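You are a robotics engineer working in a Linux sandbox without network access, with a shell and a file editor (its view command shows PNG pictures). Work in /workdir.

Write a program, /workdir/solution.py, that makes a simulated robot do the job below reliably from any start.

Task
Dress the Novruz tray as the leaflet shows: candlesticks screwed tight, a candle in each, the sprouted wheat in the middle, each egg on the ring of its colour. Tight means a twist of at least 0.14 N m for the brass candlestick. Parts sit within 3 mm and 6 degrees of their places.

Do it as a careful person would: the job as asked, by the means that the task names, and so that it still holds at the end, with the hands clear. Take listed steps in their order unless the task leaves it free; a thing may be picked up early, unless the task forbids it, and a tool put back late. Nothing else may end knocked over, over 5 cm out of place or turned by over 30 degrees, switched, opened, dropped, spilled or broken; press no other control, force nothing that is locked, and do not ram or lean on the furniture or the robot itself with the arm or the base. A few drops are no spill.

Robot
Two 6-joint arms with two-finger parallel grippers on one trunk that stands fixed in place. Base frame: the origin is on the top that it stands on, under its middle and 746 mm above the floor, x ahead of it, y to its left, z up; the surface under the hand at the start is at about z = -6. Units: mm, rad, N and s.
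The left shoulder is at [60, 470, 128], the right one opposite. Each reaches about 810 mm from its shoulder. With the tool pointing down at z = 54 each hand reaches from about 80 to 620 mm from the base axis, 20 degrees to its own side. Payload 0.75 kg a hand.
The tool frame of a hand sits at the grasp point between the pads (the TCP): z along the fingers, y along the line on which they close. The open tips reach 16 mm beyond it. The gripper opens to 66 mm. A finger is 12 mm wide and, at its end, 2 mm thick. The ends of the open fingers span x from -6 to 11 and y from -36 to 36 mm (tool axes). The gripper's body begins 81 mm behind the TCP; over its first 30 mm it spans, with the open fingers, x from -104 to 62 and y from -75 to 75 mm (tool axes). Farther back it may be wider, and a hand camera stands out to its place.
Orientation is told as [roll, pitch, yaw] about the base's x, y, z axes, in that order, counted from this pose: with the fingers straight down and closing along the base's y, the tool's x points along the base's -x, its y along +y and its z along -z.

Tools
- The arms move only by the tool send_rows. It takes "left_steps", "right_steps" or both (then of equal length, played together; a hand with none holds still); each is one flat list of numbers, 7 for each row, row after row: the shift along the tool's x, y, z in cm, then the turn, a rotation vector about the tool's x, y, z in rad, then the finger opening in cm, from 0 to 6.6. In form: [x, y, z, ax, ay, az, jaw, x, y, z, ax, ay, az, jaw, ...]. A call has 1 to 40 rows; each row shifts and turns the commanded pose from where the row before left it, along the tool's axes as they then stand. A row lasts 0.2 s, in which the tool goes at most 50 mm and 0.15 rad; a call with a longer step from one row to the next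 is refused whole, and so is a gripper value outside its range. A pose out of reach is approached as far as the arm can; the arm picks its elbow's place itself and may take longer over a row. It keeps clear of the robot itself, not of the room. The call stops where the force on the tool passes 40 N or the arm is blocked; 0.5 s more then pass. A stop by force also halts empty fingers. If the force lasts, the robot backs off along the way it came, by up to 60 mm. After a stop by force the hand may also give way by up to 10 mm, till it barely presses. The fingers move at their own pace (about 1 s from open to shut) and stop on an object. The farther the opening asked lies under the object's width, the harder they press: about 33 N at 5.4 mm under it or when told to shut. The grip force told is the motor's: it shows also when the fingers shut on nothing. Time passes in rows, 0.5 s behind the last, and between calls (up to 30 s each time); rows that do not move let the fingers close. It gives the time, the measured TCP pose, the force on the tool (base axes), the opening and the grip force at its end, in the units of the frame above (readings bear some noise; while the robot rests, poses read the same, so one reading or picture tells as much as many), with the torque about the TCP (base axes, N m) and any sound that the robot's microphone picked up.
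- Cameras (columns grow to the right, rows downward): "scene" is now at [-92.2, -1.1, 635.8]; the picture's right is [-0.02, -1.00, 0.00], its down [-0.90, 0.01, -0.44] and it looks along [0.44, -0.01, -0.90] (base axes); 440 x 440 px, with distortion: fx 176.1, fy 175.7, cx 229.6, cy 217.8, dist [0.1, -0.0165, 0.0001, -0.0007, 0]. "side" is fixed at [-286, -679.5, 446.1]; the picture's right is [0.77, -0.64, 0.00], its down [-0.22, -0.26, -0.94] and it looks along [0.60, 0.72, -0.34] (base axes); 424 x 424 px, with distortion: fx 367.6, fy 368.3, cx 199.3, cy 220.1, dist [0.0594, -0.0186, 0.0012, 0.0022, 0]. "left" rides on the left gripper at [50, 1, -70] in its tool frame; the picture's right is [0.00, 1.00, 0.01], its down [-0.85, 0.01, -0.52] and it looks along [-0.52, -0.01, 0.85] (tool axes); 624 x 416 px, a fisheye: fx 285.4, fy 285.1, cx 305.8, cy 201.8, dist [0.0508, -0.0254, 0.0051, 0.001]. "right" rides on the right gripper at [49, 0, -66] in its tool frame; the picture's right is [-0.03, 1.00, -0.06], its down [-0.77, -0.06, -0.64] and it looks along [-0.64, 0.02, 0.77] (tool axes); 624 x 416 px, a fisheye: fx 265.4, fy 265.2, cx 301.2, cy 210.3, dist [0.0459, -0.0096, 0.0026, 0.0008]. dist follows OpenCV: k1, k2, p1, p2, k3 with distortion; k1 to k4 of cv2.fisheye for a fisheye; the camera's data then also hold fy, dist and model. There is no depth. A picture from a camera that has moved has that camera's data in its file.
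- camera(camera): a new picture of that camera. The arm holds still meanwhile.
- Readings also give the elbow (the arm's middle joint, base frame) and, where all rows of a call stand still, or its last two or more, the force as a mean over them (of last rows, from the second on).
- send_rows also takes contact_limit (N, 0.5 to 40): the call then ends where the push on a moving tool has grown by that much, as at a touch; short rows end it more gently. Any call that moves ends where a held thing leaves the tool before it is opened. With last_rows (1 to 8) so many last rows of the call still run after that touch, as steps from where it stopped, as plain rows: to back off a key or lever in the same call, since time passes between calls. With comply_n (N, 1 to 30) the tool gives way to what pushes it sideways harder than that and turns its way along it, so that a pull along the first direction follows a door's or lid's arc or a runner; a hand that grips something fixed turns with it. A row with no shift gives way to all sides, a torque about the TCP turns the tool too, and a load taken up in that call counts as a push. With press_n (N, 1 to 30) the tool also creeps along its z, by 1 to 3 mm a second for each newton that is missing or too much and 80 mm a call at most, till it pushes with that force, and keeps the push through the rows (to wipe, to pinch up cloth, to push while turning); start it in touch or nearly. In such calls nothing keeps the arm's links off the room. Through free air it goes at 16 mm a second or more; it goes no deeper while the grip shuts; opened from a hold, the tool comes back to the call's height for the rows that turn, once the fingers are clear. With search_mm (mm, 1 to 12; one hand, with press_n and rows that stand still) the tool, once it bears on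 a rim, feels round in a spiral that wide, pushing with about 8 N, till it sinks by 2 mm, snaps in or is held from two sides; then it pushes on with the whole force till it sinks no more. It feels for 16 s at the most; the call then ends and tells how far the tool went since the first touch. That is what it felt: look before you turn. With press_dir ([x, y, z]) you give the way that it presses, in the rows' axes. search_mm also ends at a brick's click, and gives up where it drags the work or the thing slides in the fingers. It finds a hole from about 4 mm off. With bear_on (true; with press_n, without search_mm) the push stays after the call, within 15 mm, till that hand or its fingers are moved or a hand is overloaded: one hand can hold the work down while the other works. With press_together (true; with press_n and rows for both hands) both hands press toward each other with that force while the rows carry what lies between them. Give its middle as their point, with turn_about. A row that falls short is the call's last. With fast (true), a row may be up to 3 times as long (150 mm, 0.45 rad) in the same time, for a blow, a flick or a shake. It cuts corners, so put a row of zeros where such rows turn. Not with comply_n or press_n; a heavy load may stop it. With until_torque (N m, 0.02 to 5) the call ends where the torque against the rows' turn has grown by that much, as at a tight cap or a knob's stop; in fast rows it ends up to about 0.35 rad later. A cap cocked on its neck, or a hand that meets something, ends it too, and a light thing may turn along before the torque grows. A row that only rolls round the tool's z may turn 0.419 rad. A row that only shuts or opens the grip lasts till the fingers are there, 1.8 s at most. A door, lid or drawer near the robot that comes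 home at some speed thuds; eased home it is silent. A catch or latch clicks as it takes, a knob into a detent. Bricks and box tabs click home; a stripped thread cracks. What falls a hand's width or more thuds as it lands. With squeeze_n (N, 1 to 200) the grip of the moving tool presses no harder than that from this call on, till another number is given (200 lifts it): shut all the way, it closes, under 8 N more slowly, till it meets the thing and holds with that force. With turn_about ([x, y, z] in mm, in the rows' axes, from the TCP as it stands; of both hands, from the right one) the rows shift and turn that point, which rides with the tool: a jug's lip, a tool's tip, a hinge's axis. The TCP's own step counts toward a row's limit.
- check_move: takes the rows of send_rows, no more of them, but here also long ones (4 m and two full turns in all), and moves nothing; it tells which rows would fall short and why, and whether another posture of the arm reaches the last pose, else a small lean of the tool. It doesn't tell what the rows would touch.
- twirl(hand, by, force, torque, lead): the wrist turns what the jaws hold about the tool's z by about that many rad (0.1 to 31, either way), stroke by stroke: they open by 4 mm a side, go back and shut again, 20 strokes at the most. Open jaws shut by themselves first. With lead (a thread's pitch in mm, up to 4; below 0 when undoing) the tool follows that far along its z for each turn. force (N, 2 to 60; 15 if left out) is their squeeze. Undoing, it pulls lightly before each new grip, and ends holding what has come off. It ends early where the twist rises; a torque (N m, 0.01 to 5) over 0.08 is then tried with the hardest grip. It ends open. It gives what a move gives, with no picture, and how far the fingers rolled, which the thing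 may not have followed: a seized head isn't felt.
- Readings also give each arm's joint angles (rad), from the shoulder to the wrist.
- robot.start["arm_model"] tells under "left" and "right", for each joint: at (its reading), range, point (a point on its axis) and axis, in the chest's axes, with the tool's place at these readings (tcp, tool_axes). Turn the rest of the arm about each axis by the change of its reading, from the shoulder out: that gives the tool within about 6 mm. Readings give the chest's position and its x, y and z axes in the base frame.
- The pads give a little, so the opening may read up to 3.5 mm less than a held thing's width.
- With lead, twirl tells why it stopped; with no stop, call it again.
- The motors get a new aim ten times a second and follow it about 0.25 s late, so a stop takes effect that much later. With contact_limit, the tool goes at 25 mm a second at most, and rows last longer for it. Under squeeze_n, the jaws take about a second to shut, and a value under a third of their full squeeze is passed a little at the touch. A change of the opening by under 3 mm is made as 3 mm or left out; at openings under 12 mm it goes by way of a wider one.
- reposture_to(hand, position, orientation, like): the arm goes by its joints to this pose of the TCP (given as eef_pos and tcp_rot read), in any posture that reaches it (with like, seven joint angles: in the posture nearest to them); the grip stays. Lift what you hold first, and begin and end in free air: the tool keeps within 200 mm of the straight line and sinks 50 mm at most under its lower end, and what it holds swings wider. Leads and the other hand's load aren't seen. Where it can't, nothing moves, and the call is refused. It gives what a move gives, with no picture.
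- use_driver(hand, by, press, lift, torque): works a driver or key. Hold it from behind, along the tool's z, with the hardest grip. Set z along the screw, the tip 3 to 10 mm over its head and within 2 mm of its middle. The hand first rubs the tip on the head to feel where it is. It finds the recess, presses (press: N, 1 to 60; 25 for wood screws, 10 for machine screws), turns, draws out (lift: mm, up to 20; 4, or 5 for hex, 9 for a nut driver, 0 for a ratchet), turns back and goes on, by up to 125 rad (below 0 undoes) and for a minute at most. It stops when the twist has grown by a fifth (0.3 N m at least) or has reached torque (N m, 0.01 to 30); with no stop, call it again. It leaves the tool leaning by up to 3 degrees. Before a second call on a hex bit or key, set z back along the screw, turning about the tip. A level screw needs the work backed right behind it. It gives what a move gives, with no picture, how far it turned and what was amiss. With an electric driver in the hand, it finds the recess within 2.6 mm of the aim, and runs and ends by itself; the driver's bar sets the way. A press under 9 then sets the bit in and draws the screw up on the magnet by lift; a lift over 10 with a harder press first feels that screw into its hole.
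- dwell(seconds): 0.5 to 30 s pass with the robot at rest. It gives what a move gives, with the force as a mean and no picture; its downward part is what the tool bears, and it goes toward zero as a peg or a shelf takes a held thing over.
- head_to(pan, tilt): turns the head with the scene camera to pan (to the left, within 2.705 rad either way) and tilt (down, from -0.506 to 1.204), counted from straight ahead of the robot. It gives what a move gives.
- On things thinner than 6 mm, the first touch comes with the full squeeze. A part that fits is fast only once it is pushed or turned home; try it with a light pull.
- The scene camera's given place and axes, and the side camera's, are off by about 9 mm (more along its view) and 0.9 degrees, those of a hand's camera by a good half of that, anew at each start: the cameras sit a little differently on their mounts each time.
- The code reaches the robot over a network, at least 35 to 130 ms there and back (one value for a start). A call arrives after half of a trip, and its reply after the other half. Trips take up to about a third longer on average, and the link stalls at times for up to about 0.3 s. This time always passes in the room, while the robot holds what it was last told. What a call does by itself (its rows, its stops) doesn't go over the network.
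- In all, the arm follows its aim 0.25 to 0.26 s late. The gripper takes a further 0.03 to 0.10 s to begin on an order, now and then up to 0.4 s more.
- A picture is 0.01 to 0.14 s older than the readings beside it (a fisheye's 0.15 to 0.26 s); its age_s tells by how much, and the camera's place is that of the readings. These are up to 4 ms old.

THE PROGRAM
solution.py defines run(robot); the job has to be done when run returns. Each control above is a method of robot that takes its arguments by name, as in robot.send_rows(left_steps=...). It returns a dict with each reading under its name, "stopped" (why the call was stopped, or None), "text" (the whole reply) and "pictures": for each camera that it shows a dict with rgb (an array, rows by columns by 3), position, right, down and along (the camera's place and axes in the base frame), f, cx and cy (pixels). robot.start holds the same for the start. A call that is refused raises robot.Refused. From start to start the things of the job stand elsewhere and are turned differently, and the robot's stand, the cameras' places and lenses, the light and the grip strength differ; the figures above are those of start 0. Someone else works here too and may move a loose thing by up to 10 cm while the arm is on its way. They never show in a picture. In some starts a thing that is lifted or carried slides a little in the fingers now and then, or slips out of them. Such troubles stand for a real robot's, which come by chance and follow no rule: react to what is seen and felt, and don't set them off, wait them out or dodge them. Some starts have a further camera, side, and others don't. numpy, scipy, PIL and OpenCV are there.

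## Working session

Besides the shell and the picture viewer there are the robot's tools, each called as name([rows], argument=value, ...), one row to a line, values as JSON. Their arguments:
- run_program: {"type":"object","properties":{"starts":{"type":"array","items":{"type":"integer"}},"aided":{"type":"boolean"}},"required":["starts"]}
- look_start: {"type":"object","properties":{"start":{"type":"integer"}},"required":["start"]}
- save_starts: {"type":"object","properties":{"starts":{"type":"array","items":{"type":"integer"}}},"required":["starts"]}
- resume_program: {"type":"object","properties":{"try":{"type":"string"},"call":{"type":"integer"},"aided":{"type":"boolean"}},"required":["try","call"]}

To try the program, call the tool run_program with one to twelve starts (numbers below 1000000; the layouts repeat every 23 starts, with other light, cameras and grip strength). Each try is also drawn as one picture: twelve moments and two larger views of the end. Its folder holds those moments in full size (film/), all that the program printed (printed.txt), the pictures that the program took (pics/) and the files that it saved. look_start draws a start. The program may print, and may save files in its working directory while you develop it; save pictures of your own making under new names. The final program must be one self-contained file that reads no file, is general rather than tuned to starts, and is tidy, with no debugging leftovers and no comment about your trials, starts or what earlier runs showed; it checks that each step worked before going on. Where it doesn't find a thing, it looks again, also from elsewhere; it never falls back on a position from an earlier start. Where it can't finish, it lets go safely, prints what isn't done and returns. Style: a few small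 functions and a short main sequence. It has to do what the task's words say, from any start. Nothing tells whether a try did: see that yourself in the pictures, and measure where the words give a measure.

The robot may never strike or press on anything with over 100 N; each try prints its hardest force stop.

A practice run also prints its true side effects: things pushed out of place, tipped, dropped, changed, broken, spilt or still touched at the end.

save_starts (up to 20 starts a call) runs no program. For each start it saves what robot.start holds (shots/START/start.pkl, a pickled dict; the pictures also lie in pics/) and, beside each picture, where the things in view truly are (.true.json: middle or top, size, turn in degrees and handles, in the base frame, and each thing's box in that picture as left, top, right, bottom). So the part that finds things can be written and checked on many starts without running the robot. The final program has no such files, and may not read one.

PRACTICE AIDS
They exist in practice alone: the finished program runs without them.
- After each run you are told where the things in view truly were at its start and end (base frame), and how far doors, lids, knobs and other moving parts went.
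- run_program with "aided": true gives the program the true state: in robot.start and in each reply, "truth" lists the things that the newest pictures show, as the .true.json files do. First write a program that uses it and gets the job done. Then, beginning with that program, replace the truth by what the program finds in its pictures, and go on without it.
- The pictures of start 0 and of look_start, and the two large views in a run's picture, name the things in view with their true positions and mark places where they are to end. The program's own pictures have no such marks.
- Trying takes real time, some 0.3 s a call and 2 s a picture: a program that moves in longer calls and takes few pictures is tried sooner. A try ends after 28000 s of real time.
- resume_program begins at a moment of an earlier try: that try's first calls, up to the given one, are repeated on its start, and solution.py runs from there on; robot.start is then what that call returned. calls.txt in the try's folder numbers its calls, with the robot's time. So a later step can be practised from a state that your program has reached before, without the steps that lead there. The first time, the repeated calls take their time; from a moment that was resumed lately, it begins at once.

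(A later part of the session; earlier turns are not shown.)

```bash
cd /workdir && cat src/50_calib.py src/60_table.py
```

```text
# ---------------------------------------------------------------- calibration

# Camera places: share of the way from shoulder to tray, offset forward, height, turn of the hand.
TRAY_VIEWS = [(0.44, 130, 260, 1.0), (0.84, -60, 320, 0.8), (0.89, -70, 200, 0.8), (0.67, 120, 330, -0.2),
              (0.93, 60, 190, -0.5), (0.97, 100, 200, -1.8), (0.45, 130, 270, -1.9), (0.45, -30, 320, -0.6)]


def calibrate(arms, sightings, tray):
    """Find the errors of both arms, and the tray's pose and size, from edge matches of the tray."""
    count = len(ERROR_SPREAD)

    def adopt(x):
        arms[0].errors, arms[1].errors = x[:count], x[count:2 * count]
        for match in sightings:
            match.view.pose = match.view.arm.tool(match.view.q) @ match.view.arm.camera()
        return tray @ nudge([0, 0, *x[-5:-1]]) @ np.diag([1 + x[-1]] * 3 + [1])

    def misses(x):
        T = adopt(x)
        return np.concatenate([match.misses(T) for match in sightings])

    x, spread = np.zeros(2 * count + 5), np.r_[ERROR_SPREAD, ERROR_SPREAD, 5, 20, 20, 8, 0.1]
    for noise in (8, 2, 0.5):
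        x = solve(misses, x, spread, noise, 2)
    return adopt(x), np.array([np.median(abs(match.misses(adopt(x)))) for match in sightings])


def sight_tray(arm, tray, relief):
    """Picture the tray from all round."""
    middle, sightings = tray[:3, 3], []
    way = (middle - arm.shoulder) * [1, 1, 0]
    for share, ahead, height, turn in TRAY_VIEWS:
        eyes = (arm.shoulder * [1, 1, 0] + unit(way) * share * min(norm(way), 540)
                + np.cross(Z, unit(way)) * arm.sign * ahead + height * Z + np.outer(range(5), [-25, 0, 20]))
        q = arm.joints(arm.aimed(eyes, middle, np.full(5, np.arctan2(way[1], way[0]) + arm.sign * turn), 0.3))
        for q in q[in_range(q) & (relief.risk(arm, q, arm.gap) == 0)][:1]:
            travel(arm, q, relief, rest=1)
            view = arm.look()
            seen, support = fit_tray(view, spot_tray(view, middle[2], middle, 200))
            dbg('sight', support)
            if support > 0.5:
                sightings.append(view.match(TRAY, seen, 1.5))
    return sightings


# ---------------------------------------------------------------- the table and what lies on it


class Thing:
    """A thing on the table; its pose carries its scale, and is None while it is not known."""

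    def __init__(self, name, model, colour=None):
        self.name, self.model, self.colour, self.pose, self.placed = name, model, colour, None, False

    def cloud(self):
        return apply(self.pose, self.model.cloud)


def pillar(x, y, radius, height):
    points = grid(*[np.arange(-radius, radius + 1, 3)] * 2, [height])
    return points[norm(points[:, :2]) <= radius] + [x, y, 0]


ROBOT = np.vstack([pillar(0, 0, 30, 700), pillar(0, 0, 58, 25), pillar(60, 470, 75, 400), pillar(60, -470, 75, 400),
                   grid(np.arange(-150, 178, 3), np.r_[-578:-362:3, 364:580:3], [14])])


class Table:
    """The arms and all that is known of the table."""

    def __init__(self, robot):
        self.robot, self.arms = robot, [Arm(robot, side) for side in ("left", "right")]
        self.tray, self.leaflet = Thing("tray", TRAY), Thing("leaflet", LEAFLET)
        self.stand, self.board = Thing("egg stand", STAND), Thing("candle board", BOARD)
        self.sticks = [Thing("candlestick", STICK, "brass") for _ in STUDS]
        self.candles = [Thing("candle", CANDLE, "red") for _ in STUDS]
        self.eggs = [Thing(colour + " egg", EGG, colour) for colour in RINGS]
        self.wheat = Thing("sprouted wheat", POT, "grass")
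        self.things = [*self.eggs, self.wheat, *self.candles, *self.sticks]
        self.clutter, self.views = grid(np.arange(100, 520, 3), np.arange(-500, 500, 3), [135]), []

    def others(self, thing):
        return [other for other in self.things if other is not thing and other.pose is not None]

    def relief(self, without=None):
        fixtures = [fixture for fixture in (self.tray, self.leaflet, self.stand, self.board) if fixture.pose is not None]
        return Relief(np.vstack([ROBOT, self.clutter, *map(Thing.cloud, fixtures + self.others(without))]), self.tray.pose[2, 3])

    def unhidden(self, view, thing, point):
        """The view without the other things that stand nearer to its camera than a point."""
        eye = view.pose[:3, 3]
        return view.without(other.cloud()[::5] for other in self.others(thing) if norm(other.pose[:3, 3] - eye) < norm(point - eye))

    def floor(self, x, y):
        """A place on the table top, as a pose with the things' scale."""
        return pose(size(self.tray.pose) * np.eye(3), [x, y, self.tray.pose[2, 3]])

    def park(self, arm):
        home = arm.joints(pose(DOWN, [300, arm.sign * 480, 240]))
        if abs(home - arm.q).max() > 0.15:
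            travel(arm, home, self.relief())

    def use(self, arm):
        """Make room for one arm."""
        self.park(self.arms[arm is self.arms[0]])
        return arm

    def picture(self, target, distance, taken=(), axis=None, arm=None, thing=None):
        arm, relief = self.use(arm or self.arms[int(target[1] < 0)]), self.relief()
        travel(arm, vantage(arm, target, distance, relief, self.relief(thing) if thing else relief, taken, axis), relief, rest=1)
        return arm.look()


def find_fixture(fixture, views, floor, extent, headings, spread=FLAT):
    groups = distinct(spot(fixture.model, None, views, floor, extent, headings, 4.0), 6, 4)
    fits = [fit(fixture.model, T, best_views(views, T[:3, 3] * [1, 1, 0], 4), (8, 6, 4, 3, 2, 2), spread)
            for group in groups for _, T in group]
    fixture.pose, support = max(fits, key=SECOND, default=(fixture.pose, 0))
    dbg(fixture.name, support, fixture.pose[:3, 3])


def find_cloth(table):
    """Points on the heaps of clothes, which rise from their borders."""
    xs, ys, z = np.arange(60, 700, 3.0), np.arange(-740, 740, 3.0), table.tray.pose[2, 3]
    heaps = False
    for colour in ("blue", "yellow"):
        patches = np.uint8(evidence(table.views, colour, xs, ys, z + 15)[2] > 0.45)
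        heaps |= ndimage.binary_dilation(broad(patches, 3), iterations=2, mask=patches)
    height = np.minimum(4 * ndimage.distance_transform_edt(heaps), 85).ravel()
    return (grid(xs, ys, [z]) + height[:, None] * Z)[height > 0]


def rate(thing, T, support, views):
    return support * min(1, 2 * tinted(thing.model, thing.colour, T, views))


def candidates(table, thing, views, floor, extent, places):
    """Poses that a thing may have, each with a rating up to 1; best first."""
    taken = cKDTree(np.vstack([apply(other.pose, 0.5 * other.model.cloud[::9]) for other in table.others(thing)] + [ROBOT[:1]]))
    found = spot(thing.model, thing.colour, views, floor, extent, around(24), 2.0)
    rated = []
    for group in distinct([entry for entry in found if taken.query(entry[1][:3, 3])[0] > 14], places, 5):
        near = best_views(views, group[0][1][:3, 3], 4)
        T, _ = max((fit(thing.model, T, near, (6, 4, 3), freedom(thing, T)) for _, T in group), key=SECOND)
        T, support = fit(thing.model, T, near, (4, 3, 2), freedom(thing, T))
        rated.append((T, rate(thing, T, support, near)))
    return sorted(rated, key=SECOND, reverse=True)


def freedom(thing, T):
    """Things with a flat foot stand straight, if they stand."""
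    return UPRIGHT if thing.model is not EGG and tilt(T) < 0.5 else LOOSE


def survey(table):
    """Picture the whole table, and note the fixtures, the clothes and every thing that shows clearly."""
    table.views = []
    for arm in table.arms:
        for x, y in [(130, 420), (290, 420), (450, 400), (450, 220), (330, 40), (290, 220), (130, 160)]:
            table.views.append(table.picture(np.array([x, arm.sign * y, 0]), 340))
    whole = table.floor(310, 0), (320, 600)
    find_fixture(table.stand, table.views, *whole, around(72)[:18])
    find_fixture(table.board, table.views, *whole, around(72))
    table.clutter = find_cloth(table)
    for thing in table.things:
        if thing.pose is None:
            found = candidates(table, thing, table.views, *whole, 8)
            thing.pose = next((T for T, rating in found if rating > 0.4), None)
            dbg('survey', thing.name, [(T[:3, 3].round().tolist(), round(float(r), 2)) for T, r in found[:3]], truly(table, thing))


def inspect(table, thing, T, arm=None):
    """Look closely for a thing where it should have the pose T; gives the views if it is there or near."""
    views = []
    for _ in range(3):
        expected, thing.pose = T[:3, 3], T
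        for _ in range(2):
            view = table.picture(expected, 150 + thing.model.parts[0].top, views[-1:], unit(T[:3, 2]), arm, thing)
            views = [*views[-1:], table.unhidden(view, thing, expected)]
        T, support = polish(thing.model, T, views)
        if rate(thing, T, support, views) < 0.6:
            found = candidates(table, thing, views, table.floor(*expected[:2]), (150, 150), 3)
            T, support = max([(T, support)] + [polish(thing.model, start, views) for start, _ in found[:2]],
                             key=lambda entry: rate(thing, *entry, views))
        rating = rate(thing, T, support, views)
        dbg('inspect', thing.name, T[:3, 3], tilt(T), support, rating, truly(table, thing, T))
        shot(thing, T, views)
        sideways = min(abs(unit(view.pose[:3, 3] - T[:3, 3]) @ unit(T[:3, 2])) for view in views) < 0.85
        if rating > 0.45 and sideways and norm(T[:3, 3] - expected) < 45:
            thing.pose = T
            return views
        if rating < 0.25:
            break
    thing.pose = None
    return []


def locate(table, thing, arm=None):
    """Find a thing's exact pose: where it was last seen, or else anywhere on the table."""
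    views = thing.pose is not None and inspect(table, thing, thing.pose, arm)
    if views:
        return views
    for fresh in (False, True):
        if fresh:
            survey(table)
        for T, rating in candidates(table, thing, table.views, table.floor(310, 0), (320, 600), 8)[:3]:
            views = rating > 0.25 and inspect(table, thing, T)
            if views:
                return views
    raise Setback("it is nowhere to be seen")


def get_bearings(table):
    """Find the tray and the leaflet, calibrate both arms on the tray and survey the table."""
    view = View(table.robot.start["pictures"]["scene"])
    table.tray.pose = spot_tray(view, -5, [290, 20], 280)
    table.clutter = table.clutter[abs(table.clutter[:, 1] - table.tray.pose[1, 3]) > 170]
    behind = shift([table.tray.pose[0, 3] + 350, 40, -5]), (220, 480), np.radians(np.arange(-15, 16, 3))
    find_fixture(table.leaflet, [view], *behind, (1, 1, 5, 25, 25, 12))
    table.leaflet.pose = shift(-25 * X) @ table.leaflet.pose
    table.park(table.arms[0])
    sightings = sum((sight_tray(table.use(arm), table.tray.pose, table.relief()) for arm in table.arms[::-1]), [])
    table.tray.pose, misses = calibrate(table.arms, sightings, table.tray.pose)
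    dbg('calibrated', table.tray.pose[:3, 3], size(table.tray.pose) * 270, misses)
    table.park(table.arms[0])
    view = View(table.robot.camera(camera="scene")["pictures"]["scene"])
    seen = spot_tray(view, table.tray.pose[2, 3], table.tray.pose[:3, 3], 200)
    view.pose[:3, :3] = swing(*(T[:3, 3] - view.pose[:3, 3] for T in (seen, table.tray.pose))) @ view.pose[:3, :3]
    find_fixture(table.leaflet, [view], *behind, (1, 1, 5, 25, 25, 12))
    survey(table)
    leaflet = pose(swing(table.leaflet.pose[:3, 2], Z) @ table.leaflet.pose[:3, :3], [*table.leaflet.pose[:2, 3], table.tray.pose[2, 3] + 265])
    table.leaflet.pose, support = fit(LEAFLET, leaflet, table.views, (10, 8, 6, 4, 3), FLAT)
    dbg('leaflet', support, truly(table, table.leaflet, table.leaflet.pose @ shift([-45, 0, -132.5])))
```

```bash
cd /workdir && cat src/70_plan.py src/80_hands.py src/90_main.py; cat dev/rec.py
```

```text
# ---------------------------------------------------------------- planning grasps and regrasps

# Heights on the axis at which a thing is held, its width there, how much wider the fingers open, the place on
# the pads, the squeeze, and how deep the thing goes into its seat.
Hold = collections.namedtuple("Hold", "heights width spare pad squeeze depth")
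HOLDS = {EGG: Hold([-2.5], 44, 12, (2.5, 0, 8), 12, 0), STICK: Hold([19], 28, 14, (0, 0, 7), 30, 7),
         POT: Hold([-17], 56, 14, (2.5, 0, 8), 15, 9.5), CANDLE: Hold([5, 30], 19, 20, (2.5, 0, 9), 20, 22.5)}
LEANS, TURNS = np.radians(np.arange(-180, 180, 9)), around(36)


def opening(thing):
    return min(HOLDS[thing.model].width * size(thing.pose) + HOLDS[thing.model].spare, 66)


def grasps(thing):
    """Tool poses in the thing's frame that hold it across its axis; a lean of zero comes from its top."""
    hold = HOLDS[thing.model]
    height, lean = grid(hold.heights, LEANS).T
    return pose(rot(np.outer(lean, Y)) @ DOWN, np.outer(height * size(thing.pose), Z)) @ shift(np.negative(hold.pad))


def retreat(tool):
    """The way up along which a thing slides out from between the fingers."""
    return unit(Z - tool[..., :3, 1] * tool[..., 2:3, 1])


def options(arm, T, holds, gap, relief, failed=()):
    """The tool poses, and their costs, for each hold turned about the axis of a thing at T."""
    tools = rigid(T) @ pose(rot(np.outer(TURNS, Z)), np.zeros(3)) @ holds[:, None]
    costs = np.full(tools.shape[:2], np.inf)
    able = (tools[..., 2, 2] < -0.45) & (abs(tools[..., 2, 1]) < 0.55)
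    for back in (0, 30):
        if able.any():
            able[able] = in_range(arm.joints(shift(back * retreat(tools[able])) @ tools[able]))
    if able.any():
        chosen = tools[able]
        q = arm.joints(chosen)
        risk = np.maximum(relief.risk(arm, q, gap, 6), relief.risk(arm, arm.joints(shift(30 * retreat(chosen)) @ chosen), gap, 6))
        cramp = np.exp(-np.minimum(q - JOINT_LOW, JOINT_HIGH - q).min(1) / 0.1)
        costs[able] = (3 * risk ** 3 + 10 * np.maximum(risk - 1, 0) + cramp + 0.4 * (1 + chosen[:, 2, 2]) + 2 * chosen[:, 2, 1] ** 2
                       + 0.03 * abs(q[:, 5]) + sum(np.exp(-np.sum((chosen - tool)[:, :3, :3] ** 2, (1, 2)) * 4) for tool in failed))
    return tools, costs


def rests(table, thing, goal, relief):
    """Poses in which a thing can be set down for a new grip, with their costs."""
    scale, middle = size(thing.pose), (thing.pose[:3, 3] + goal[:3, 3]) / 2
    spots = grid(np.arange(100, 430, 40), np.arange(-440, 441, 40), [0])
    cells = relief.cells(spots[:, None] + circles([(1, 0), (18, 0)]))
    high, low = relief.layers[cells][..., -1].max(1), relief.layers[cells][..., 0].min(1)
    flat = (high - low < 1) & (high < table.tray.pose[2, 3] + 10) & (norm(spots - table.tray.pose[:3, 3]) > TRAY_RADIUS)
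    spots = (spots + high[:, None] * Z)[flat]
    spots = spots[np.argsort(norm(spots - middle))][:40]
    lying = {EGG: (100, 21.4), STICK: (81, 19.6), POT: (95, 27), CANDLE: (90, 9.6)}[thing.model]
    poses = [(pose(scale * rot(heading * Z) @ rot(np.radians(lying[0]) * Y), spot + scale * lying[1] * Z), 1.0)
             for spot in spots[::5] for heading in around(8)]
    if thing.model is EGG:
        seats = apply(table.stand.pose, NESTS + (12 + EGG_SEAT) * Z)
        seats = [seat for seat in seats if relief.clearance(seat + circles([(15, -8)])).min() > 6]
    else:
        centre = apply(table.tray.pose, TRAY_FLOOR * Z)
        free = thing.model is not POT and relief.clearance(centre + 25 * Z) > 10
        seats = np.vstack([spots] + [centre] * int(free)) - scale * thing.model.parts[0].foot * Z
    return poses + [(pose(scale * np.eye(3), seat), 0.0) for seat in seats]


def plan(table, thing, goal, failed):
    """The first transfer of the cheapest series that brings a thing to its goal: arm, tool pose and where to."""
    relief, holds, gap = table.relief(thing), grasps(thing), opening(thing)

    def cheapest(T):
        return np.concatenate([options(arm, T, holds, gap, relief)[1].min(1) for arm in table.arms])

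    tools, costs = map(np.concatenate, zip(*[options(arm, thing.pose, holds, gap, relief, failed) for arm in table.arms]))
    stops, arrive = [goal], cheapest(goal)[None]
    if (costs.min(1) + arrive).min() > 1.6:
        poses, fees = zip(*rests(table, thing, goal, relief))
        there = np.array([cheapest(T) for T in poses])
        fees = 1.2 + np.array(fees) + [(norm(T[:3, 3] - thing.pose[:3, 3]) + norm(T[:3, 3] - goal[:3, 3])) / 2000 for T in poses]
        for _ in range(3):
            arrive = np.vstack([arrive[0], there + (fees + (there + arrive.min(0)).min(1))[:, None]])
        stops += poses
    totals = costs.min(1) + arrive
    stop, hold = np.unravel_index(totals.argmin(), totals.shape)
    if totals.min() > 60:
        raise Setback("there is no way to take hold of it")
    dbg('plan', thing.name, table.arms[hold // len(holds)].side, 'lean', np.degrees(LEANS[hold % len(LEANS)]), 'pick', costs[hold].min(), 'total', totals.min(), 'to', stop and stops[stop][:3, 3], tilt(stops[stop]))
    return table.arms[hold // len(holds)], tools[hold, costs[hold].argmin()], stops[stop]


# ---------------------------------------------------------------- picking up and setting down


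def aligned(T, like):
    """The pose T of a round thing, turned about its axis to be as like another pose as can be."""
    return pose(swing(like[:3, 2], T[:3, 2]) @ like[:3, :3], T[:3, 3])


def track_tray(table, views, T):
    """Update the pose of the tray, and of what is placed on it, from views that show it near T."""
    views = [view.without(thing.cloud()[::5] for thing in table.others(None)) for view in views]
    T, _ = fit(TRAY_OUTLINE, T, views, (10, 8, 6, 4), FLAT)
    T, support = fit(TRAY, T, views, (4, 3, 2, 1.5), np.add(FLAT, [0, 0, 0, 0, 0, 1]))
    dbg('tray', (T - table.tray.pose)[:3, 3], support)
    shot(table.tray, T, views)
    if support < 0.35:
        raise Setback("the tray is not where it was")
    table.tray.pose = pose(T[:3, :3], [*T[:2, 3], table.tray.pose[2, 3]])
    return T


def in_hand(arm, thing, held):
    """Look at the held thing; gives its pose in the tool's frame, and the view."""
    if abs(arm.gap + 1.5 - HOLDS[thing.model].width * size(held)) > 7:
        raise Setback("it is not held as meant")
    view = arm.look()
    T, support = polish(thing.model, arm.tool() @ held, [view], LOOSE, (12, 9, 6, 4, 3, 2))
    dbg('held', (inv(arm.tool()) @ T - held)[:3, 3], np.degrees(angle(T[:3, 2], (arm.tool() @ held)[:3, 2])), support, 'tilt', tilt(T), truly(None, thing, T))
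    shot(thing, T, [view])
    if support < 0.25:
        raise Setback("it does not show between the fingers")
    thing.pose = aligned(T, arm.tool() @ held)
    return inv(arm.tool()) @ thing.pose, view


def pick(table, thing, arm, tool):
    """Grasp a thing and lift it; gives its pose in the tool's frame."""
    hold, arm.jaw = HOLDS[thing.model], opening(thing)
    travel(table.use(arm), arm.joints(shift(30 * retreat(tool)) @ tool), table.relief(), rest=1)
    view = arm.look()
    T, support = fit(thing.model, thing.pose, [view], (10, 7, 5, 3, 2), np.multiply(freedom(thing, thing.pose), 0.2))
    dbg('hover', (T - thing.pose)[:3, 3], np.degrees(angle(T[:3, 2], thing.pose[:3, 2])), support, truly(table, thing, T))
    shot(thing, T, [view])
    if support < 0.3 or tinted(thing.model, thing.colour, T, [view]) < 0.25:
        raise Setback("it has been moved")
    tool, thing.pose = aligned(T, thing.pose) @ inv(thing.pose) @ tool, aligned(T, thing.pose)
    arm.settle(shift(20 * retreat(tool)) @ tool, np.array(hold.pad), 2.0)
    arm.settle(shift(7 * retreat(tool)) @ tool)
    arm.settle(tool, np.array(hold.pad), 1.2)
    arm.grip(0, hold.squeeze)
    arm.grasp, held = arm.tool(), inv(arm.tool()) @ thing.pose
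    held[1, 3] = 0
    arm.follow(arm.line(arm.q, 40 * Z), pace=20)
    return in_hand(arm, thing, held)[0]


def carry(table, thing, arm, held, target):
    """Bring the held thing to a little above the pose target; gives that pose, turned as it is held."""
    relief = table.relief(thing)
    tools, costs = (part[0] for part in options(arm, target, inv(rigid(held))[None], opening(thing), relief))
    q = arm.joints(shift((HOLDS[thing.model].depth + 20) * Z) @ tools)
    best = np.argmin(costs + 0.05 * abs(q - arm.q).max(1))
    dbg('carry', costs[best], q[best])
    if costs[best] > 30:
        raise Setback("it cannot be set down as it is held")
    arm.load = apply(held, thing.model.cloud[::11])
    try:
        travel(arm, q[best], relief, rest=1)
    finally:
        arm.load = arm.load[:0]
    return tools[best] @ held


def release(thing, arm):
    arm.stay()
    arm.grip(opening(thing))
    arm.follow(arm.line(arm.q, 30 * retreat(arm.tool())), pace=10)


def put(table, thing, arm, held, target):
    """Set the held thing down at the pose target."""
    target = carry(table, thing, arm, held, target)
    place = inv(table.tray.pose) @ target
    on_tray = norm(place[:2, 3]) < TRAY_RADIUS
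    socket = on_tray and (thing.model is not STICK or norm(place[:2, 3]) > 50)
    depth = size(held) * HOLDS[thing.model].depth * socket
    for height in (9, 3):
        held, view = in_hand(arm, thing, held)
        if on_tray:
            target = track_tray(table, [view], table.tray.pose) @ place
        tool, foot = aligned(target, thing.pose) @ inv(held), apply(held, thing.model.parts[0].foot * Z)
        arm.settle(shift((depth + height + 3) * Z) @ tool)
        arm.settle(shift((depth + height) * Z) @ tool, foot, height / 4)
    thing.pose = target
    if socket and thing.model in (STICK, CANDLE):
        arm.press(8, search_mm=4)
    else:
        arm.settle(shift(-1 * Z) @ tool)
    dbg('down', apply(arm.tool(), foot) - apply(tool, foot)); in_hand(arm, thing, held)
    release(thing, arm)


def transfer(table, thing, arm, tool, target):
    """Move a thing to the pose target; if that goes wrong while it is held, put it back."""
    origin = thing.pose
    try:
        put(table, thing, arm, pick(table, thing, arm, tool), target)
    except Setback:
        if not arm.jaw and arm.gap > 8:
            travel(arm, arm.joints(shift(30 * Z) @ arm.grasp), table.relief(thing))
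            arm.settle(arm.grasp)
            thing.pose = origin
        release(thing, arm)
        raise


def tighten(table, stick):
    """Screw a candlestick down on its stud; tells whether it got tight."""
    relief, hold = table.relief(stick), grasps(stick)[LEANS == 0]
    choices = [(cost + 0.3 * abs(arm.joints(tool)[5]), arm, tool) for arm in table.arms
               for tool, cost in zip(*(part[0] for part in options(arm, stick.pose, hold, opening(stick), relief)))]
    _, arm, tool = min(choices, key=lambda choice: choice[0])
    arm.jaw = opening(stick)
    travel(table.use(arm), arm.joints(shift(30 * Z) @ tool), table.relief())
    for height in (20, 7, 0):
        arm.settle(shift(height * Z) @ tool, Z, 0.8 + height / 10)
    for _ in range(3):
        stopped = arm.twirl(by=25, force=20, torque=0.22, lead=1)
        if stopped:
            break
    release(stick, arm)
    return stopped


# ---------------------------------------------------------------- the job


def sits(table, thing, place, views):
    """Whether the views show a thing upright in its place on the tray."""
    if norm(apply(inv(table.tray.pose), thing.pose[:3, 3]) - place) > 20:
        return False
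    off = apply(inv(track_tray(table, views, table.tray.pose)), thing.pose[:3, 3]) - place
    dbg('RESULT', thing.name, off, tilt(thing.pose), truly(table, thing))
    return norm(off[:2]) < 2 and abs(off[2]) < (7 if thing.model is STICK else 3) and tilt(thing.pose) < 4


def bring(table, thing, place):
    """Bring a thing to its place on the tray and see that it sits there."""
    arm, failed = None, []
    for _ in range(4):
        checkpoint(table)
        try:
            thing.placed = sits(table, thing, place, locate(table, thing, arm))
            if thing.placed:
                break
            arm, tool, stop = plan(table, thing, table.tray.pose @ shift(place), failed)
            failed.append(tool)
            transfer(table, thing, arm, tool, stop)
            failed.pop()
        except Setback as setback:
            dbg('SETBACK', thing.name, setback)
    return thing.placed


def leaflet_steps(table):
    """The things and their places on the tray, in the leaflet's order."""
    def leftward(place):
        return apply(table.tray.pose, np.array(place))[1]

    studs = sorted(STUDS, key=leftward, reverse=True)
    eggs = sorted(table.eggs, key=lambda egg: leftward(RINGS[egg.colour]))
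    return ([(stick, stud + (STUD_SEAT + 27.5) * Z) for stick, stud in zip(table.sticks, studs)]
            + [(table.wheat, (TRAY_FLOOR + 50) * Z)]
            + [(egg, RINGS[egg.colour] + (RING_TOP + EGG_SEAT) * Z) for egg in eggs]
            + [(candle, stud + (STUD_SEAT + 32.5 + 62.8) * Z) for candle, stud in zip(table.candles, studs)])


def run(robot):
    table = Table(robot)
    get_bearings(table)
    work(table)


def work(table):
    for thing, place in leaflet_steps(table):
        if not thing.placed and bring(table, thing, place) and thing.model is STICK:
            thing.pose = table.tray.pose @ shift(place + 3 * Z)
            tighten(table, thing)
            sits(table, thing, place, locate(table, thing))


import pickle, time as _time, traceback, os, json, io
class Recorder:
    def __init__(s,robot):
        s.r=robot; s.start=robot.start; s.Refused=robot.Refused; s.f=open('log.pkl','wb'); s.n=0; s.truth=robot.start.get('truth'); s.t=0; s.tray=None; s.last=''; s.table=None
        s.dump('start',{},robot.start)
    def dump(s,name,kw,rep):
        if isinstance(rep,dict):
            s.tray=next((t for t in rep.get('truth',[]) if 'tray' in t['name']),s.tray)
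            rep=dict(rep); rep['pictures']={k:dict(p,rgb=cv2.imencode('.png',p['rgb'])[1].tobytes()) for k,p in rep.get('pictures',{}).items()}
        pickle.dump((name,kw,rep),s.f); s.f.flush()
    def __getattr__(s,name):
        def call(**kw):
            s.n+=1
            try: rep=getattr(s.r,name)(**kw)
            except s.Refused as e: s.dump(name,kw,str(e)); dbg('REFUSED',name,e); raise
            s.last={x:v for x,v in rep.items() if not x.startswith(('left_','right_','chest','head','left j','right j','stopped in')) and x not in('text','time','truth','pictures','arm_model') and v}
            s.truth=rep.get('truth',s.truth); s.t=rep.get('time',s.t); s.dump(name,kw,rep); return rep
        return call
_run=run
def dbg(*a):
    with open('lead.txt' if a[0] in('LEAD','creep') else 'dbg.txt','a') as f, np.printoptions(precision=1,suppress=True,linewidth=200): print(f'[{REC.n} {REC.t:.0f}s]',*[round(float(x),2) if isinstance(x,(float,np.floating)) else x for x in a],file=f)
def truly(table,thing,T=None):
    table=REC.table=table or REC.table; T=thing.pose if T is None else T
    if REC.tray is None or T is None: return ''
    tr=REC.tray; G=rigid(table.tray.pose)@inv(pose(rot(Z*np.radians(tr['yaw'])),[*tr['centre'][:2],tr['foot_top_z'][0]]))
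    c=[t for t in REC.truth if set(thing.name.split())<=set(t['name'].split()) and 'size' in t]
    if not c: return '<?>'
    t=min(c,key=lambda t:norm(t['centre']-T[:3,3])); return '<err %.1f %.1f %.1f tilt %s>'%(*(T[:3,3]-apply(G,np.array(t['centre']))),t['tilt'])
def shot(thing,T,views):
    with open('shots.pkl','ab') as f: pickle.dump((REC.n,thing.name,T,[(v.call,v.pose,v.arm.tool(v.q)) for v in views]),f)
_vi=View.__init__
def _vinit(s,p): _vi(s,p); s.call=REC.n
View.__init__=_vinit
def _things(t): return [t.tray,t.leaflet,t.stand,t.board,*t.things]
def checkpoint(t):
    REC.table=t
    st=dict(arms=[{k:v for k,v in a.__dict__.items() if k!='robot'} for a in t.arms],things=[{k:v for k,v in a.__dict__.items() if k!='model'} for a in _things(t)],clutter=np.float32(t.clutter),views=[(getattr(v,'dir',os.getcwd()),v.call,v.pose) for v in t.views],tray=REC.tray)
    pickle.dump(st,open(f'ck{REC.n}.pkl','wb')); dbg('CK')
def restore(path,robot):
    import sys; sys.path.insert(0,'/workdir/dev'); import util
    st=pickle.load(open(path,'rb')); logs={d:util.readlog(d) for d in {v[0] for v in st['views']}}
    robot.start=util.start(0); t=Table(robot); robot.tray=st['tray']
    for a,d in zip(t.arms+_things(t),st['arms']+st['things']): a.__dict__.update(d)
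    t.clutter=st['clutter']
    for d,c,P in st['views']:
        v=View(list(logs[d][c][2]['pictures'].values())[0]); v.pose=P; v.dir=d; v.call=c; t.views.append(v)
    return t
def run(robot):
    global REC
    REC=Recorder(robot); t=_time.process_time()
    if robot.start.get('time',1)>0:
        path=open('/workdir/dev/resume.txt').read().strip(); table=restore(path,REC); n=int(path.split('ck')[-1][:-4])
        for _ in range(n): REC.dump('skip',{},'')
        REC.n=n; work(table)
    else: _run(REC)
    dbg('cpu',_time.process_time()-t)
```

```bash
cd /workdir && cat dev/exp6.py; cat dev/ed.py; cat dev/shots.py; cat dev/calls.py; cat dev/util.py; ls runs; ls runs/012_start15; ls shots | head -30
```

```text
def work(table):
    arm=table.arms[0]; stick=table.sticks[0]
    arm.follow(arm.line(arm.q,60*Z)); arm.anchor(); arm.trim*=0
    views=locate(table,stick,arm); track_tray(table,views,table.tray.pose)
    stud=leaflet_steps(table)[0][1]
    tools,costs=(p[0] for p in options(arm,table.tray.pose@shift(stud+3*Z),grasps(stick)[LEANS==0],opening(stick),table.relief(stick)))
    tool=tools[np.argmin(costs+abs(arm.joints(tools)[:,5]+2.6))]
    travel(arm,arm.joints(shift(30*Z)@tool),table.relief())
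    for h in (20,7): arm.settle(shift(h*Z)@tool,Z,1.5)
    def state(tag):
        v=arm.look(); T=track_tray(table,[v],table.tray.pose); S,s=fit(STICK,table.tray.pose@shift(stud+3*Z),[v],(10,7,5,3,2,2),(0.02,0.02,0.001,3,3,5))
        dbg(tag,apply(inv(T),S[:3,3])-stud,s,apply(inv(arm.tool()),S[:3,3]),[(t['centre'],t['yaw']) for t in REC.truth if 'tray' in t['name'] or 'stick' in t['name'] and t['centre'][1]>0])
    def roll(by,step,**o):
        n=int(np.ceil(abs(by)/step)); q0=arm.q; rep=arm.read(robot.send_rows(left_steps=[0,0,0,0,0,by/n,arm.jaw/10]*n,**o))
        arm.aim=arm.q if rep['stopped'] else arm.aim+[0,0,0,0,0,by]
        dbg('roll',by,(arm.q-q0)*1000,rep['left_wrist_torque'][2],rep['left_force'],rep['left_gripper_force'],(rep['stopped'] or '')[:50])
        return rep['stopped']
    robot=arm.robot
    def yaw():
        robot.camera(camera='left'); dbg('   yaw',[(t['centre'],t['yaw']) for t in REC.truth if 'tray' in t['name'] or 'stick' in t['name'] and t['centre'][1]>0])
    def centre():
        state('open'); tool[:3,3]=apply(table.tray.pose,stud+(2+19)*Z)+7*Z; arm.settle(tool,Z,0.8); arm.grip(0)
    for k in range(7):
        centre(); stopped=roll(5.2,0.3,until_torque=0.08) if k<3 else roll(4,0.1,until_torque=0.06); state('shut')
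        if stopped: arm.stay()
        arm.grip(opening(stick)); roll(arm.joints(tool)[5]-arm.q[5],0.41)
        if stopped and k>2: break
    for lim in (0.1,0.15,0.2,0.25):
        centre(); stopped=roll(0.3,0.015,until_torque=lim); state('lim %s'%lim)
        if stopped: arm.stay()
        arm.grip(opening(stick))
    centre()
    for k in range(14): roll(-0.02,0.02); yaw()
    for k in range(22): roll(0.02,0.02); yaw()
    state('end'); arm.stay(); arm.grip(opening(stick)); arm.follow(arm.line(arm.q,60*Z))
def sub(path, old, new):
    path='/workdir/'+path; s=open(path).read()
    assert s.count(old)==1, (path, s.count(old), old[:60])
    open(path,'w').write(s.replace(old,new))
def between(path, start, end, new):
    path='/workdir/'+path; s=open(path).read(); a=s.index(start); b=s.index(end,a) if end else len(s)
    open(path,'w').write(s[:a]+new+s[b:])
"usage: shots.py RUN START a b [name]  -> v/a.png with the fits of these calls"
import sys; from t4 import *
def load_shots(d):
    f=open(d+'/shots.pkl','rb'); S=[]
    while True:
        try: S.append(pickle.load(f))
        except Exception: return S
def model_of(name): return TRAY if name=='tray' else STICK if 'stick' in name else EGG if 'egg' in name else POT if 'wheat' in name else CANDLE
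def getview(L,c,P):
    v=View(list(L[c][2]['pictures'].values())[0]); v.pose=P; v.call=c; return v
if __name__=='__main__':
    d=rundir(*sys.argv[1:3]); L=readlog(d); a,b=int(sys.argv[3]),int(sys.argv[4]); ims=[]
    for n,name,T,vs in load_shots(d):
        if a<=n<=b and (len(sys.argv)<6 or sys.argv[5] in name):
            for c,P,tool in vs:
                v=getview(L,c,P); m=model_of(name)
                im=show(m,T,v,300); cv2.putText(im,f'{c} {name}',(2,12),0,.45,(255,255,255)); ims.append(im)
                if os.environ.get('RAW'): ims.append(overlay(v,[],size=300,pad=8,box=v.project(apply(T,list(m.edges(apply(inv(T),P[:3,3])))[0]))))
    sheet(ims,4,'a.png')
import sys; from util import *
L=readlog(rundir(*sys.argv[1:3]),False); a,b=int(sys.argv[3]),int(sys.argv[4])
for i,(n,k,r) in list(enumerate(L))[a:b+1]:
    s=k.get('hand') or k.get('camera') or ('left' if 'left_steps' in k else 'right')
    kk={x:(len(v)//7 if 'steps' in x else v) for x,v in k.items() if x not in('like','orientation','position','hand')}
    if n=='camera' or isinstance(r,str): print(i,n,s,r if isinstance(r,str) else ''); continue
    extra={x:v for x,v in r.items() if not x.startswith(('left_','right_','chest','head','left j','right j')) and x not in('text','time','truth','pictures','arm_model') and v}
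    print(i,r['time'],n if n!='send_rows' else '',kk,r[s+'_eef_pos'],r[s+'_tcp_rot'],'F',r[s+'_force'],'gap',r[s+'_finger_gap'],r[s+'_gripper_force'],extra or '')
import json,glob,os,pickle,cv2,numpy as np
def loadpic(path):
    p=json.load(open(path[:-4]+'.json')); p['rgb']=cv2.imread(path)[...,::-1].copy(); p['path']=path
    for k in ['position','right','down','along','dist']: p[k]=np.array(p[k],float)
    return p
def start(s): return pickle.load(open(f'/workdir/shots/{s}/start.pkl','rb'))
def truth(s): return json.load(open(f'/workdir/shots/{s}/pics/000_scene.true.json'))['things']
def sheet(ims,cols,path,scale=1):
    h=max(i.shape[0] for i in ims); w=max(i.shape[1] for i in ims)
    ims=[cv2.copyMakeBorder(np.ascontiguousarray(i),0,h-i.shape[0],0,w-i.shape[1],0) for i in ims]
    ims+=[ims[0]*0]*(-len(ims)%cols)
    o=np.vstack([np.hstack(ims[i:i+cols]) for i in range(0,len(ims),cols)])
    if scale!=1: o=cv2.resize(o,None,fx=scale,fy=scale,interpolation=cv2.INTER_AREA if scale<1 else cv2.INTER_CUBIC)
    cv2.imwrite('/workdir/v/'+path,o[...,::-1] if o.ndim==3 else o)
def rundir(t,s=None):
    return f'/workdir/runs/{int(t):03d}_start{s}'
def readlog(d,pics=True):
    f=open(d+'/log.pkl','rb'); L=[]
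    while True:
        try: n,k,r=pickle.load(f)
        except Exception: return L
        if isinstance(r,dict) and pics:
            for p in r['pictures'].values(): p['rgb']=cv2.imdecode(np.frombuffer(p['rgb'],np.uint8),1)
        L.append((n,k,r))
def overlay(view,items,zoom=3,pad=25,box=None,size=None):
    "items: list of (uv array, colour)"
    allp=np.vstack([u for u,c in items]) if box is None else np.array(box)
    H,W=view.rgb.shape[:2]
    x0,y0=np.clip(allp.min(0)-pad,0,[W-20,H-20]).astype(int); x1,y1=np.clip(allp.max(0)+pad,[x0+10,y0+10],[W,H]).astype(int)
    if size: zoom=size/max(x1-x0,y1-y0)
    im=cv2.resize(view.lens['rgb'][y0:y1,x0:x1],None,fx=zoom,fy=zoom,interpolation=cv2.INTER_CUBIC)
    for uv,c in items:
        for u in uv: cv2.circle(im,tuple(np.round((((u-[x0,y0]+.5)*zoom)-.5)*16).astype(int).tolist()),12,c,-1,cv2.LINE_AA,4)
    return im
def views_of(t,s,View):
    out=pickle.load(open(rundir(t,s)+'/out.pkl','rb')); V=[]
    L=None
    for v in out['views']:
        if v['pic']['rgb'] is None:
            L=L or readlog(rundir(t,s)); v['pic']=L[v['call']][2]['pictures'][v['side']]
        w=View(v['pic']); w.pose=v['pose']; w.d=v; w.tag=v['tag']; V.append(w)
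    return out,V
003_start0
004_start0
004_start1
004_start2
004_start3
005_start0
005_start18
005_start22
005_start4
006_start4
007_start11
007_start15
008_start11
008_start15
008_start16
008_start18
008_start19
008_start4
008_start8
008_start9
010_start15
011_start15
011_start4
012_start0
012_start15
013_start15
014_start15
015_start15
calls.txt
ck124.pkl
ck143.pkl
ck176.pkl
ck203.pkl
ck64.pkl
ck92.pkl
dbg.txt
film
film.png
lead.txt
log.pkl
pics
printed.txt
shots.pkl
solution.py
0
1
1000
1023
11
12
13
14
15
16
17
18
19
2
20
21
22
23
3
4
46
5
6
7
8
9
```

look_start(start=15)

```text
time: 0.0
left_eef_pos: [372.2, 189.8, 208.5]
left_tcp_rot: [0.014, 0.015, -0.005]
left_force: [-0.5, 0.7, -0.5]
left_wrist_torque: [-0.01, -0.03, -0.01]
left_finger_gap: 65.9
left_gripper_force: 0.1
left_joint angles: [0.731, 0.22, 0.0, 1.349, 0.0, 1.595, 0.726]
left_elbow: [152.0, 387.1, 408.0]
right_eef_pos: [315.5, -156.8, 208.8]
right_tcp_rot: [-0.014, 0.014, 0.007]
right_force: [-0.3, 0.8, 0.3]
right_wrist_torque: [0.0, 0.05, -0.03]
right_finger_gap: 65.9
right_gripper_force: 0.1
right_joint angles: [0.885, 0.166, 0.0, 1.424, 0.003, 1.573, 0.878]
right_elbow: [129.0, -385.9, 413.9]
chest position: [0.0, 0.2, 128.0]
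chest axes: [[1.0, -0.0002, 0.0], [0.0002, 1.0, 0.0], [0.0, 0.0, 1.0]]
head pan, tilt: [-0.03, 1.154]
pictures: runs/016_start15/pics/000_scene.png, runs/016_start15/pics/000_right.png, runs/016_start15/pics/000_left.png, runs/016_start15/pics/000_side.png
```

View /workdir/runs/016_start15/pics/000_scene.png

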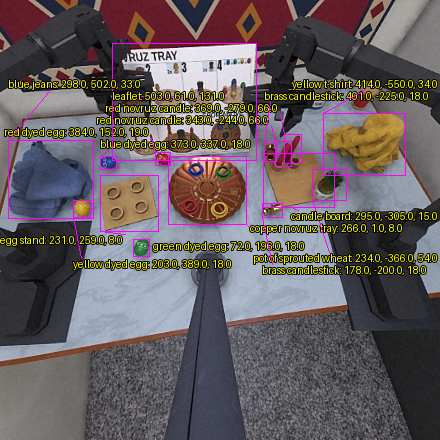

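```bash
cd /workdir && cat runs/015_start15/dbg.txt | cut -c1-260 | grep -v "settle\|^.*yaw \[" | head -90
```

```text
[126 235s] travel 0.0
[128 237s] travel 0.9
[130 242s] inspect candlestick [279.9  90.   38.2] 0.28 0.78 0.78 <err 0.7 1.0 1.5 tilt 0>
[130 242s] tray [-0.8  0.2  1.1] 0.88
[130 242s] travel 0.3
[134 253s] tray [0.8 0.6 0.6] 0.92
[134 253s] open [-0.9  0.2  4.4] 0.68 [-0.8 -1.3 30.8] [([267.0, 1.0, 8.0], -98.0), ([279.0, 91.0, 39.0], 154.0)]
[136 256s] grip 0 38.6
[137 264s] roll 5.2 [  -0.8    1.5    1.     2.2   -1.6 5182.8] 0.14 [0.1, -1.7, 3.1] 33.1 
[139 264s] tray [-0.6 -0.3  1.3] 0.87
[139 264s] shut [-0.7  0.1  3.3] 0.72 [-0.2 -0.3 19.9] [([267.0, 1.0, 8.0], -98.0), ([279.0, 91.0, 38.0], -143.0)]
[140 266s] grip 40.68 40.7
[141 269s] roll -5.18 [    0.6     0.7     1.8     1.6    -4.7 -5163. ] -0.08 [0.4, 0.4, 1.6] 0.0 
[143 269s] tray [ 1.7 -0.2  0.6] 0.89
[143 269s] open [-0.8  0.1  3.8] 0.64 [ 0.3 -0.6 18.9] [([267.0, 1.0, 8.0], -98.0), ([279.0, 91.0, 38.0], 1.0)]
[146 274s] grip 0 26.9
[147 278s] roll 5.2 [  -0.9   -0.2    1.4    1.4   -0.1 5182.7] 0.13 [3.2, -3.4, -0.3] 32.8 
[148 278s] tray [-2.7  0.4  1.1] 0.84
[148 278s] shut [-0.7 -0.   3. ] 0.71 [-0.9 -0.2 23.5] [([266.0, 1.0, 8.0], -98.0), ([279.0, 92.0, 38.0], 64.0)]
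[149 279s] grip 40.68 40.7
[150 282s] roll -5.18 [   -0.2     0.1    -0.5    -2.6     4.  -5159.3] -0.11 [0.6, 1.4, -3.7] 0.0 
[153 282s] tray [1.2 0.  0.7] 0.89
[153 282s] open [-0.8  0.3  2.8] 0.75 [-0.2 -2.  23.9] [([266.0, 1.0, 8.0], -98.0), ([279.0, 92.0, 37.0], 64.0)]
[159 291s] grip 0 26.7
[160 295s] roll 5.2 [  -0.6    2.2   -0.6    1.2   -0.2 5198.1] 0.1 [-3.9, 8.6, 0.4] 32.7 
[161 295s] tray [-0.3 -0.2  1.3] 0.86
[161 295s] shut [-0.7  0.2  1.8] 0.7 [-0.4 -0.3 23.2] [([266.0, 1.0, 8.0], -98.0), ([279.0, 92.0, 36.0], 127.0)]
[162 297s] grip 40.68 40.7
[163 300s] roll -5.2 [   -1.      2.4    -0.9    -1.2     4.2 -5180.7] -0.1 [-2.5, 6.9, -0.7] 0.1 
[165 300s] tray [0.7 0.5 0.8] 0.87
[165 300s] open [-0.7  0.3  2. ] 0.73 [-0.4 -1.2 22.6] [([266.0, 1.0, 8.0], -98.0), ([279.0, 92.0, 36.0], 127.0)]
[168 305s] grip 0 26.7
[169 319s] roll 4 [  -1.5    0.5    1.7   -2.2    1.1 3986.8] 0.15 [-0.1, -3.0, -0.2] 32.8 
[171 319s] tray [-1.6 -0.2  0.6] 0.9
[171 319s] shut [-0.5 -0.3  1.6] 0.7 [-0.1 -0.3 24.9] [([266.0, 2.0, 8.0], -97.0), ([278.0, 93.0, 36.0], -101.0)]
[172 320s] grip 40.68 40.5
[173 323s] roll -3.99 [    2.5    -0.7     0.7    -2.5     1.7 -3967.6] -0.08 [-0.3, -0.9, -2.7] 0.1 
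[175 323s] tray [1.2 0.7 0.6] 0.89
[175 323s] open [-0.8  0.2  1. ] 0.75 [ 1.3  1.  25.3] [([266.0, 2.0, 8.0], -97.0), ([278.0, 93.0, 36.0], -101.0)]
[177 326s] grip 0 26.0
[178 335s] roll 4 [  -0.8   -0.3    1.3    0.9    0.4 1872. ] -0.34 [-1.0, 2.2, -0.6] 32.7 stopped in row 20 (left hand): the torque grew by 
[179 335s] tray [ 0.2 -0.6  0.4] 0.85
[179 335s] shut [-0.7  0.1  1.2] 0.64 [-0.8 -0.2 26. ] [([266.0, 2.0, 8.0], -97.0), ([277.0, 93.0, 35.0], 151.0)]
[181 337s] grip 40.68 40.9
[182 339s] roll -1.86 [   -0.5     0.9    -2.1     2.1    10.1 -1857.2] -0.12 [-0.4, 0.0, -4.3] 0.0 
[183 339s] tray [-0.1  1.   0.7] 0.88
[183 339s] open [-0.9  0.3  0.7] 0.67 [-1.1  0.2 28. ] [([266.0, 2.0, 8.0], -97.0), ([277.0, 93.0, 35.0], 152.0)]
[189 347s] grip 0 26.7
[190 352s] roll 0.3 [  0.8  -0.5   1.1  -1.1  -1.4 127.1] -0.04 [-1.7, 2.6, -1.1] 33.5 stopped in row 10 (left hand): the torque grew by 
[191 352s] tray [-0.2 -0.5  0.8] 0.88
[191 352s] lim 0.1 [-0.8  0.1  0.6] 0.78 [ 0.2 -0.2 26.6] [([266.0, 2.0, 8.0], -97.0), ([277.0, 93.0, 35.0], 145.0)]
[193 354s] grip 40.68 40.7
[194 354s] tray [-0.1 -0.   0.6] 0.88
[194 354s] open [-0.9  0.1  0.5] 0.73 [ 0.3 -0.3 26.7] [([266.0, 2.0, 8.0], -97.0), ([277.0, 93.0, 35.0], 145.0)]
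[196 358s] grip 0 26.7
[197 363s] roll 0.3 [  0.2   0.7  -1.1  -1.4   2.  187.7] -0.07 [0.0, 1.1, -1.5] 32.6 stopped in row 16 (left hand): the torque grew by 
[199 363s] tray [-0.1  0.4  0.8] 0.88
[199 363s] lim 0.15 [-0.8  0.2  0.6] 0.77 [-1.3 -0.3 25.4] [([266.0, 2.0, 8.0], -97.0), ([277.0, 93.0, 35.0], 135.0)]
[201 366s] grip 40.68 40.5
[202 366s] tray [0.1 0.  0.8] 0.87
[202 366s] open [-0.7  0.2  0.7] 0.74 [-2.4  0.7 25.3] [([266.0, 2.0, 8.0], -97.0), ([277.0, 93.0, 35.0], 135.0)]
[205 372s] grip 0 26.0
[206 374s] roll 0.3 [ 1.1  2.4 -3.9 -3.3  4.6 64.6] -0.04 [-1.3, 2.7, -0.3] 32.9 stopped in row 7 (left hand): the torque grew by t
[207 374s] tray [-0.1  0.   0.7] 0.86
[207 374s] lim 0.2 [-0.7  0.2  0.6] 0.69 [-1.3 -0.2 24.5] [([266.0, 2.0, 8.0], -97.0), ([277.0, 93.0, 35.0], 135.0)]
[209 377s] grip 40.68 40.9
[210 377s] tray [-0.1 -0.2  0.8] 0.89
[210 377s] open [-0.7  0.2  0.7] 0.73 [-0.8  0.5 24.5] [([266.0, 2.0, 8.0], -97.0), ([277.0, 93.0, 35.0], 135.0)]
[215 384s] grip 0 26.0
[216 387s] roll 0.3 [ 1.2 -0.9  2.1 -1.3 -1.7 67.6] 0.05 [-0.9, 1.9, 0.2] 32.6 stopped in row 7 (left hand): the torque grew by t
[217 387s] tray [-0.1 -0.   0.6] 0.88
[217 387s] lim 0.25 [-0.8  0.2  0.7] 0.66 [-0.2 -0.2 26.6] [([266.0, 2.0, 8.0], -97.0), ([277.0, 93.0, 35.0], 135.0)]
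[219 389s] grip 40.68 40.9
[220 389s] tray [0.2 0.1 0.9] 0.89
[220 389s] open [-0.8  0.2  0.7] 0.71 [ 0.3  0.6 26.5] [([266.0, 2.0, 8.0], -97.0), ([277.0, 93.0, 35.0], 135.0)]
[223 394s] grip 0 26.0
[224 395s] roll -0.02 [ 0.8  0.6 -1.1 -2.   1.5 -1.4] -0.32 [-3.5, 8.8, 0.6] 32.9 
[226 396s] roll -0.02 [ -0.6  -0.1   0.2   1.5  -0.2 -20.2] -0.42 [-2.9, 5.9, 1.0] 33.2 
[228 397s] roll -0.02 [  0.6  -0.6   0.9  -1.4  -1.3 -19.9] -0.41 [-3.7, 6.3, -0.2] 33.2 
[230 398s] roll -0.02 [ -0.6   0.    0.    1.5   0.  -23.3] -0.38 [-2.5, 6.2, 0.3] 33.1 
[232 398s] roll -0.02 [  0.6   0.7  -1.2  -1.4   1.7 -18.8] -0.38 [-2.7, 6.4, -0.4] 33.0 
[234 399s] roll -0.02 [ -0.1  -0.3   0.5   0.2  -0.7 -20.2] -0.38 [-1.9, 7.0, 0.7] 33.4 
[236 400s] roll -0.02 [  0.2   1.2  -1.9  -0.    2.4 -19.7] -0.33 [-4.1, 8.9, -0.5] 32.9 
[238 401s] roll -0.02 [ -0.7   0.1  -0.1   1.6   0.2 -22.3] -0.36 [-2.2, 6.1, 1.1] 33.4 
[240 402s] roll -0.02 [  0.9  -0.4   0.5  -2.2  -0.8 -21.2] -0.37 [-2.2, 6.9, 0.4] 32.8 
[242 403s] roll -0.02 [  0.2   0.4  -0.7  -0.4   1.  -17.7] -0.32 [-2.5, 6.3, 0.6] 33.4 
[244 404s] roll -0.02 [ -0.4  -1.1   1.8   1.1  -2.5 -18. ] -0.31 [-2.9, 5.9, 0.6] 32.3 
[246 405s] roll -0.02 [  0.2   0.6  -1.   -0.5   1.4 -25.5] -0.28 [-2.6, 6.2, 0.4] 32.9 
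[248 406s] roll -0.02 [ -0.9   0.7  -1.    2.    1.5 -17.6] -0.27 [-2.4, 6.6, 0.8] 33.3 
[250 406s] roll -0.02 [  0.4  -0.7   1.   -1.   -1.5 -20.3] -0.26 [-1.9, 6.4, 0.5] 32.6 
```

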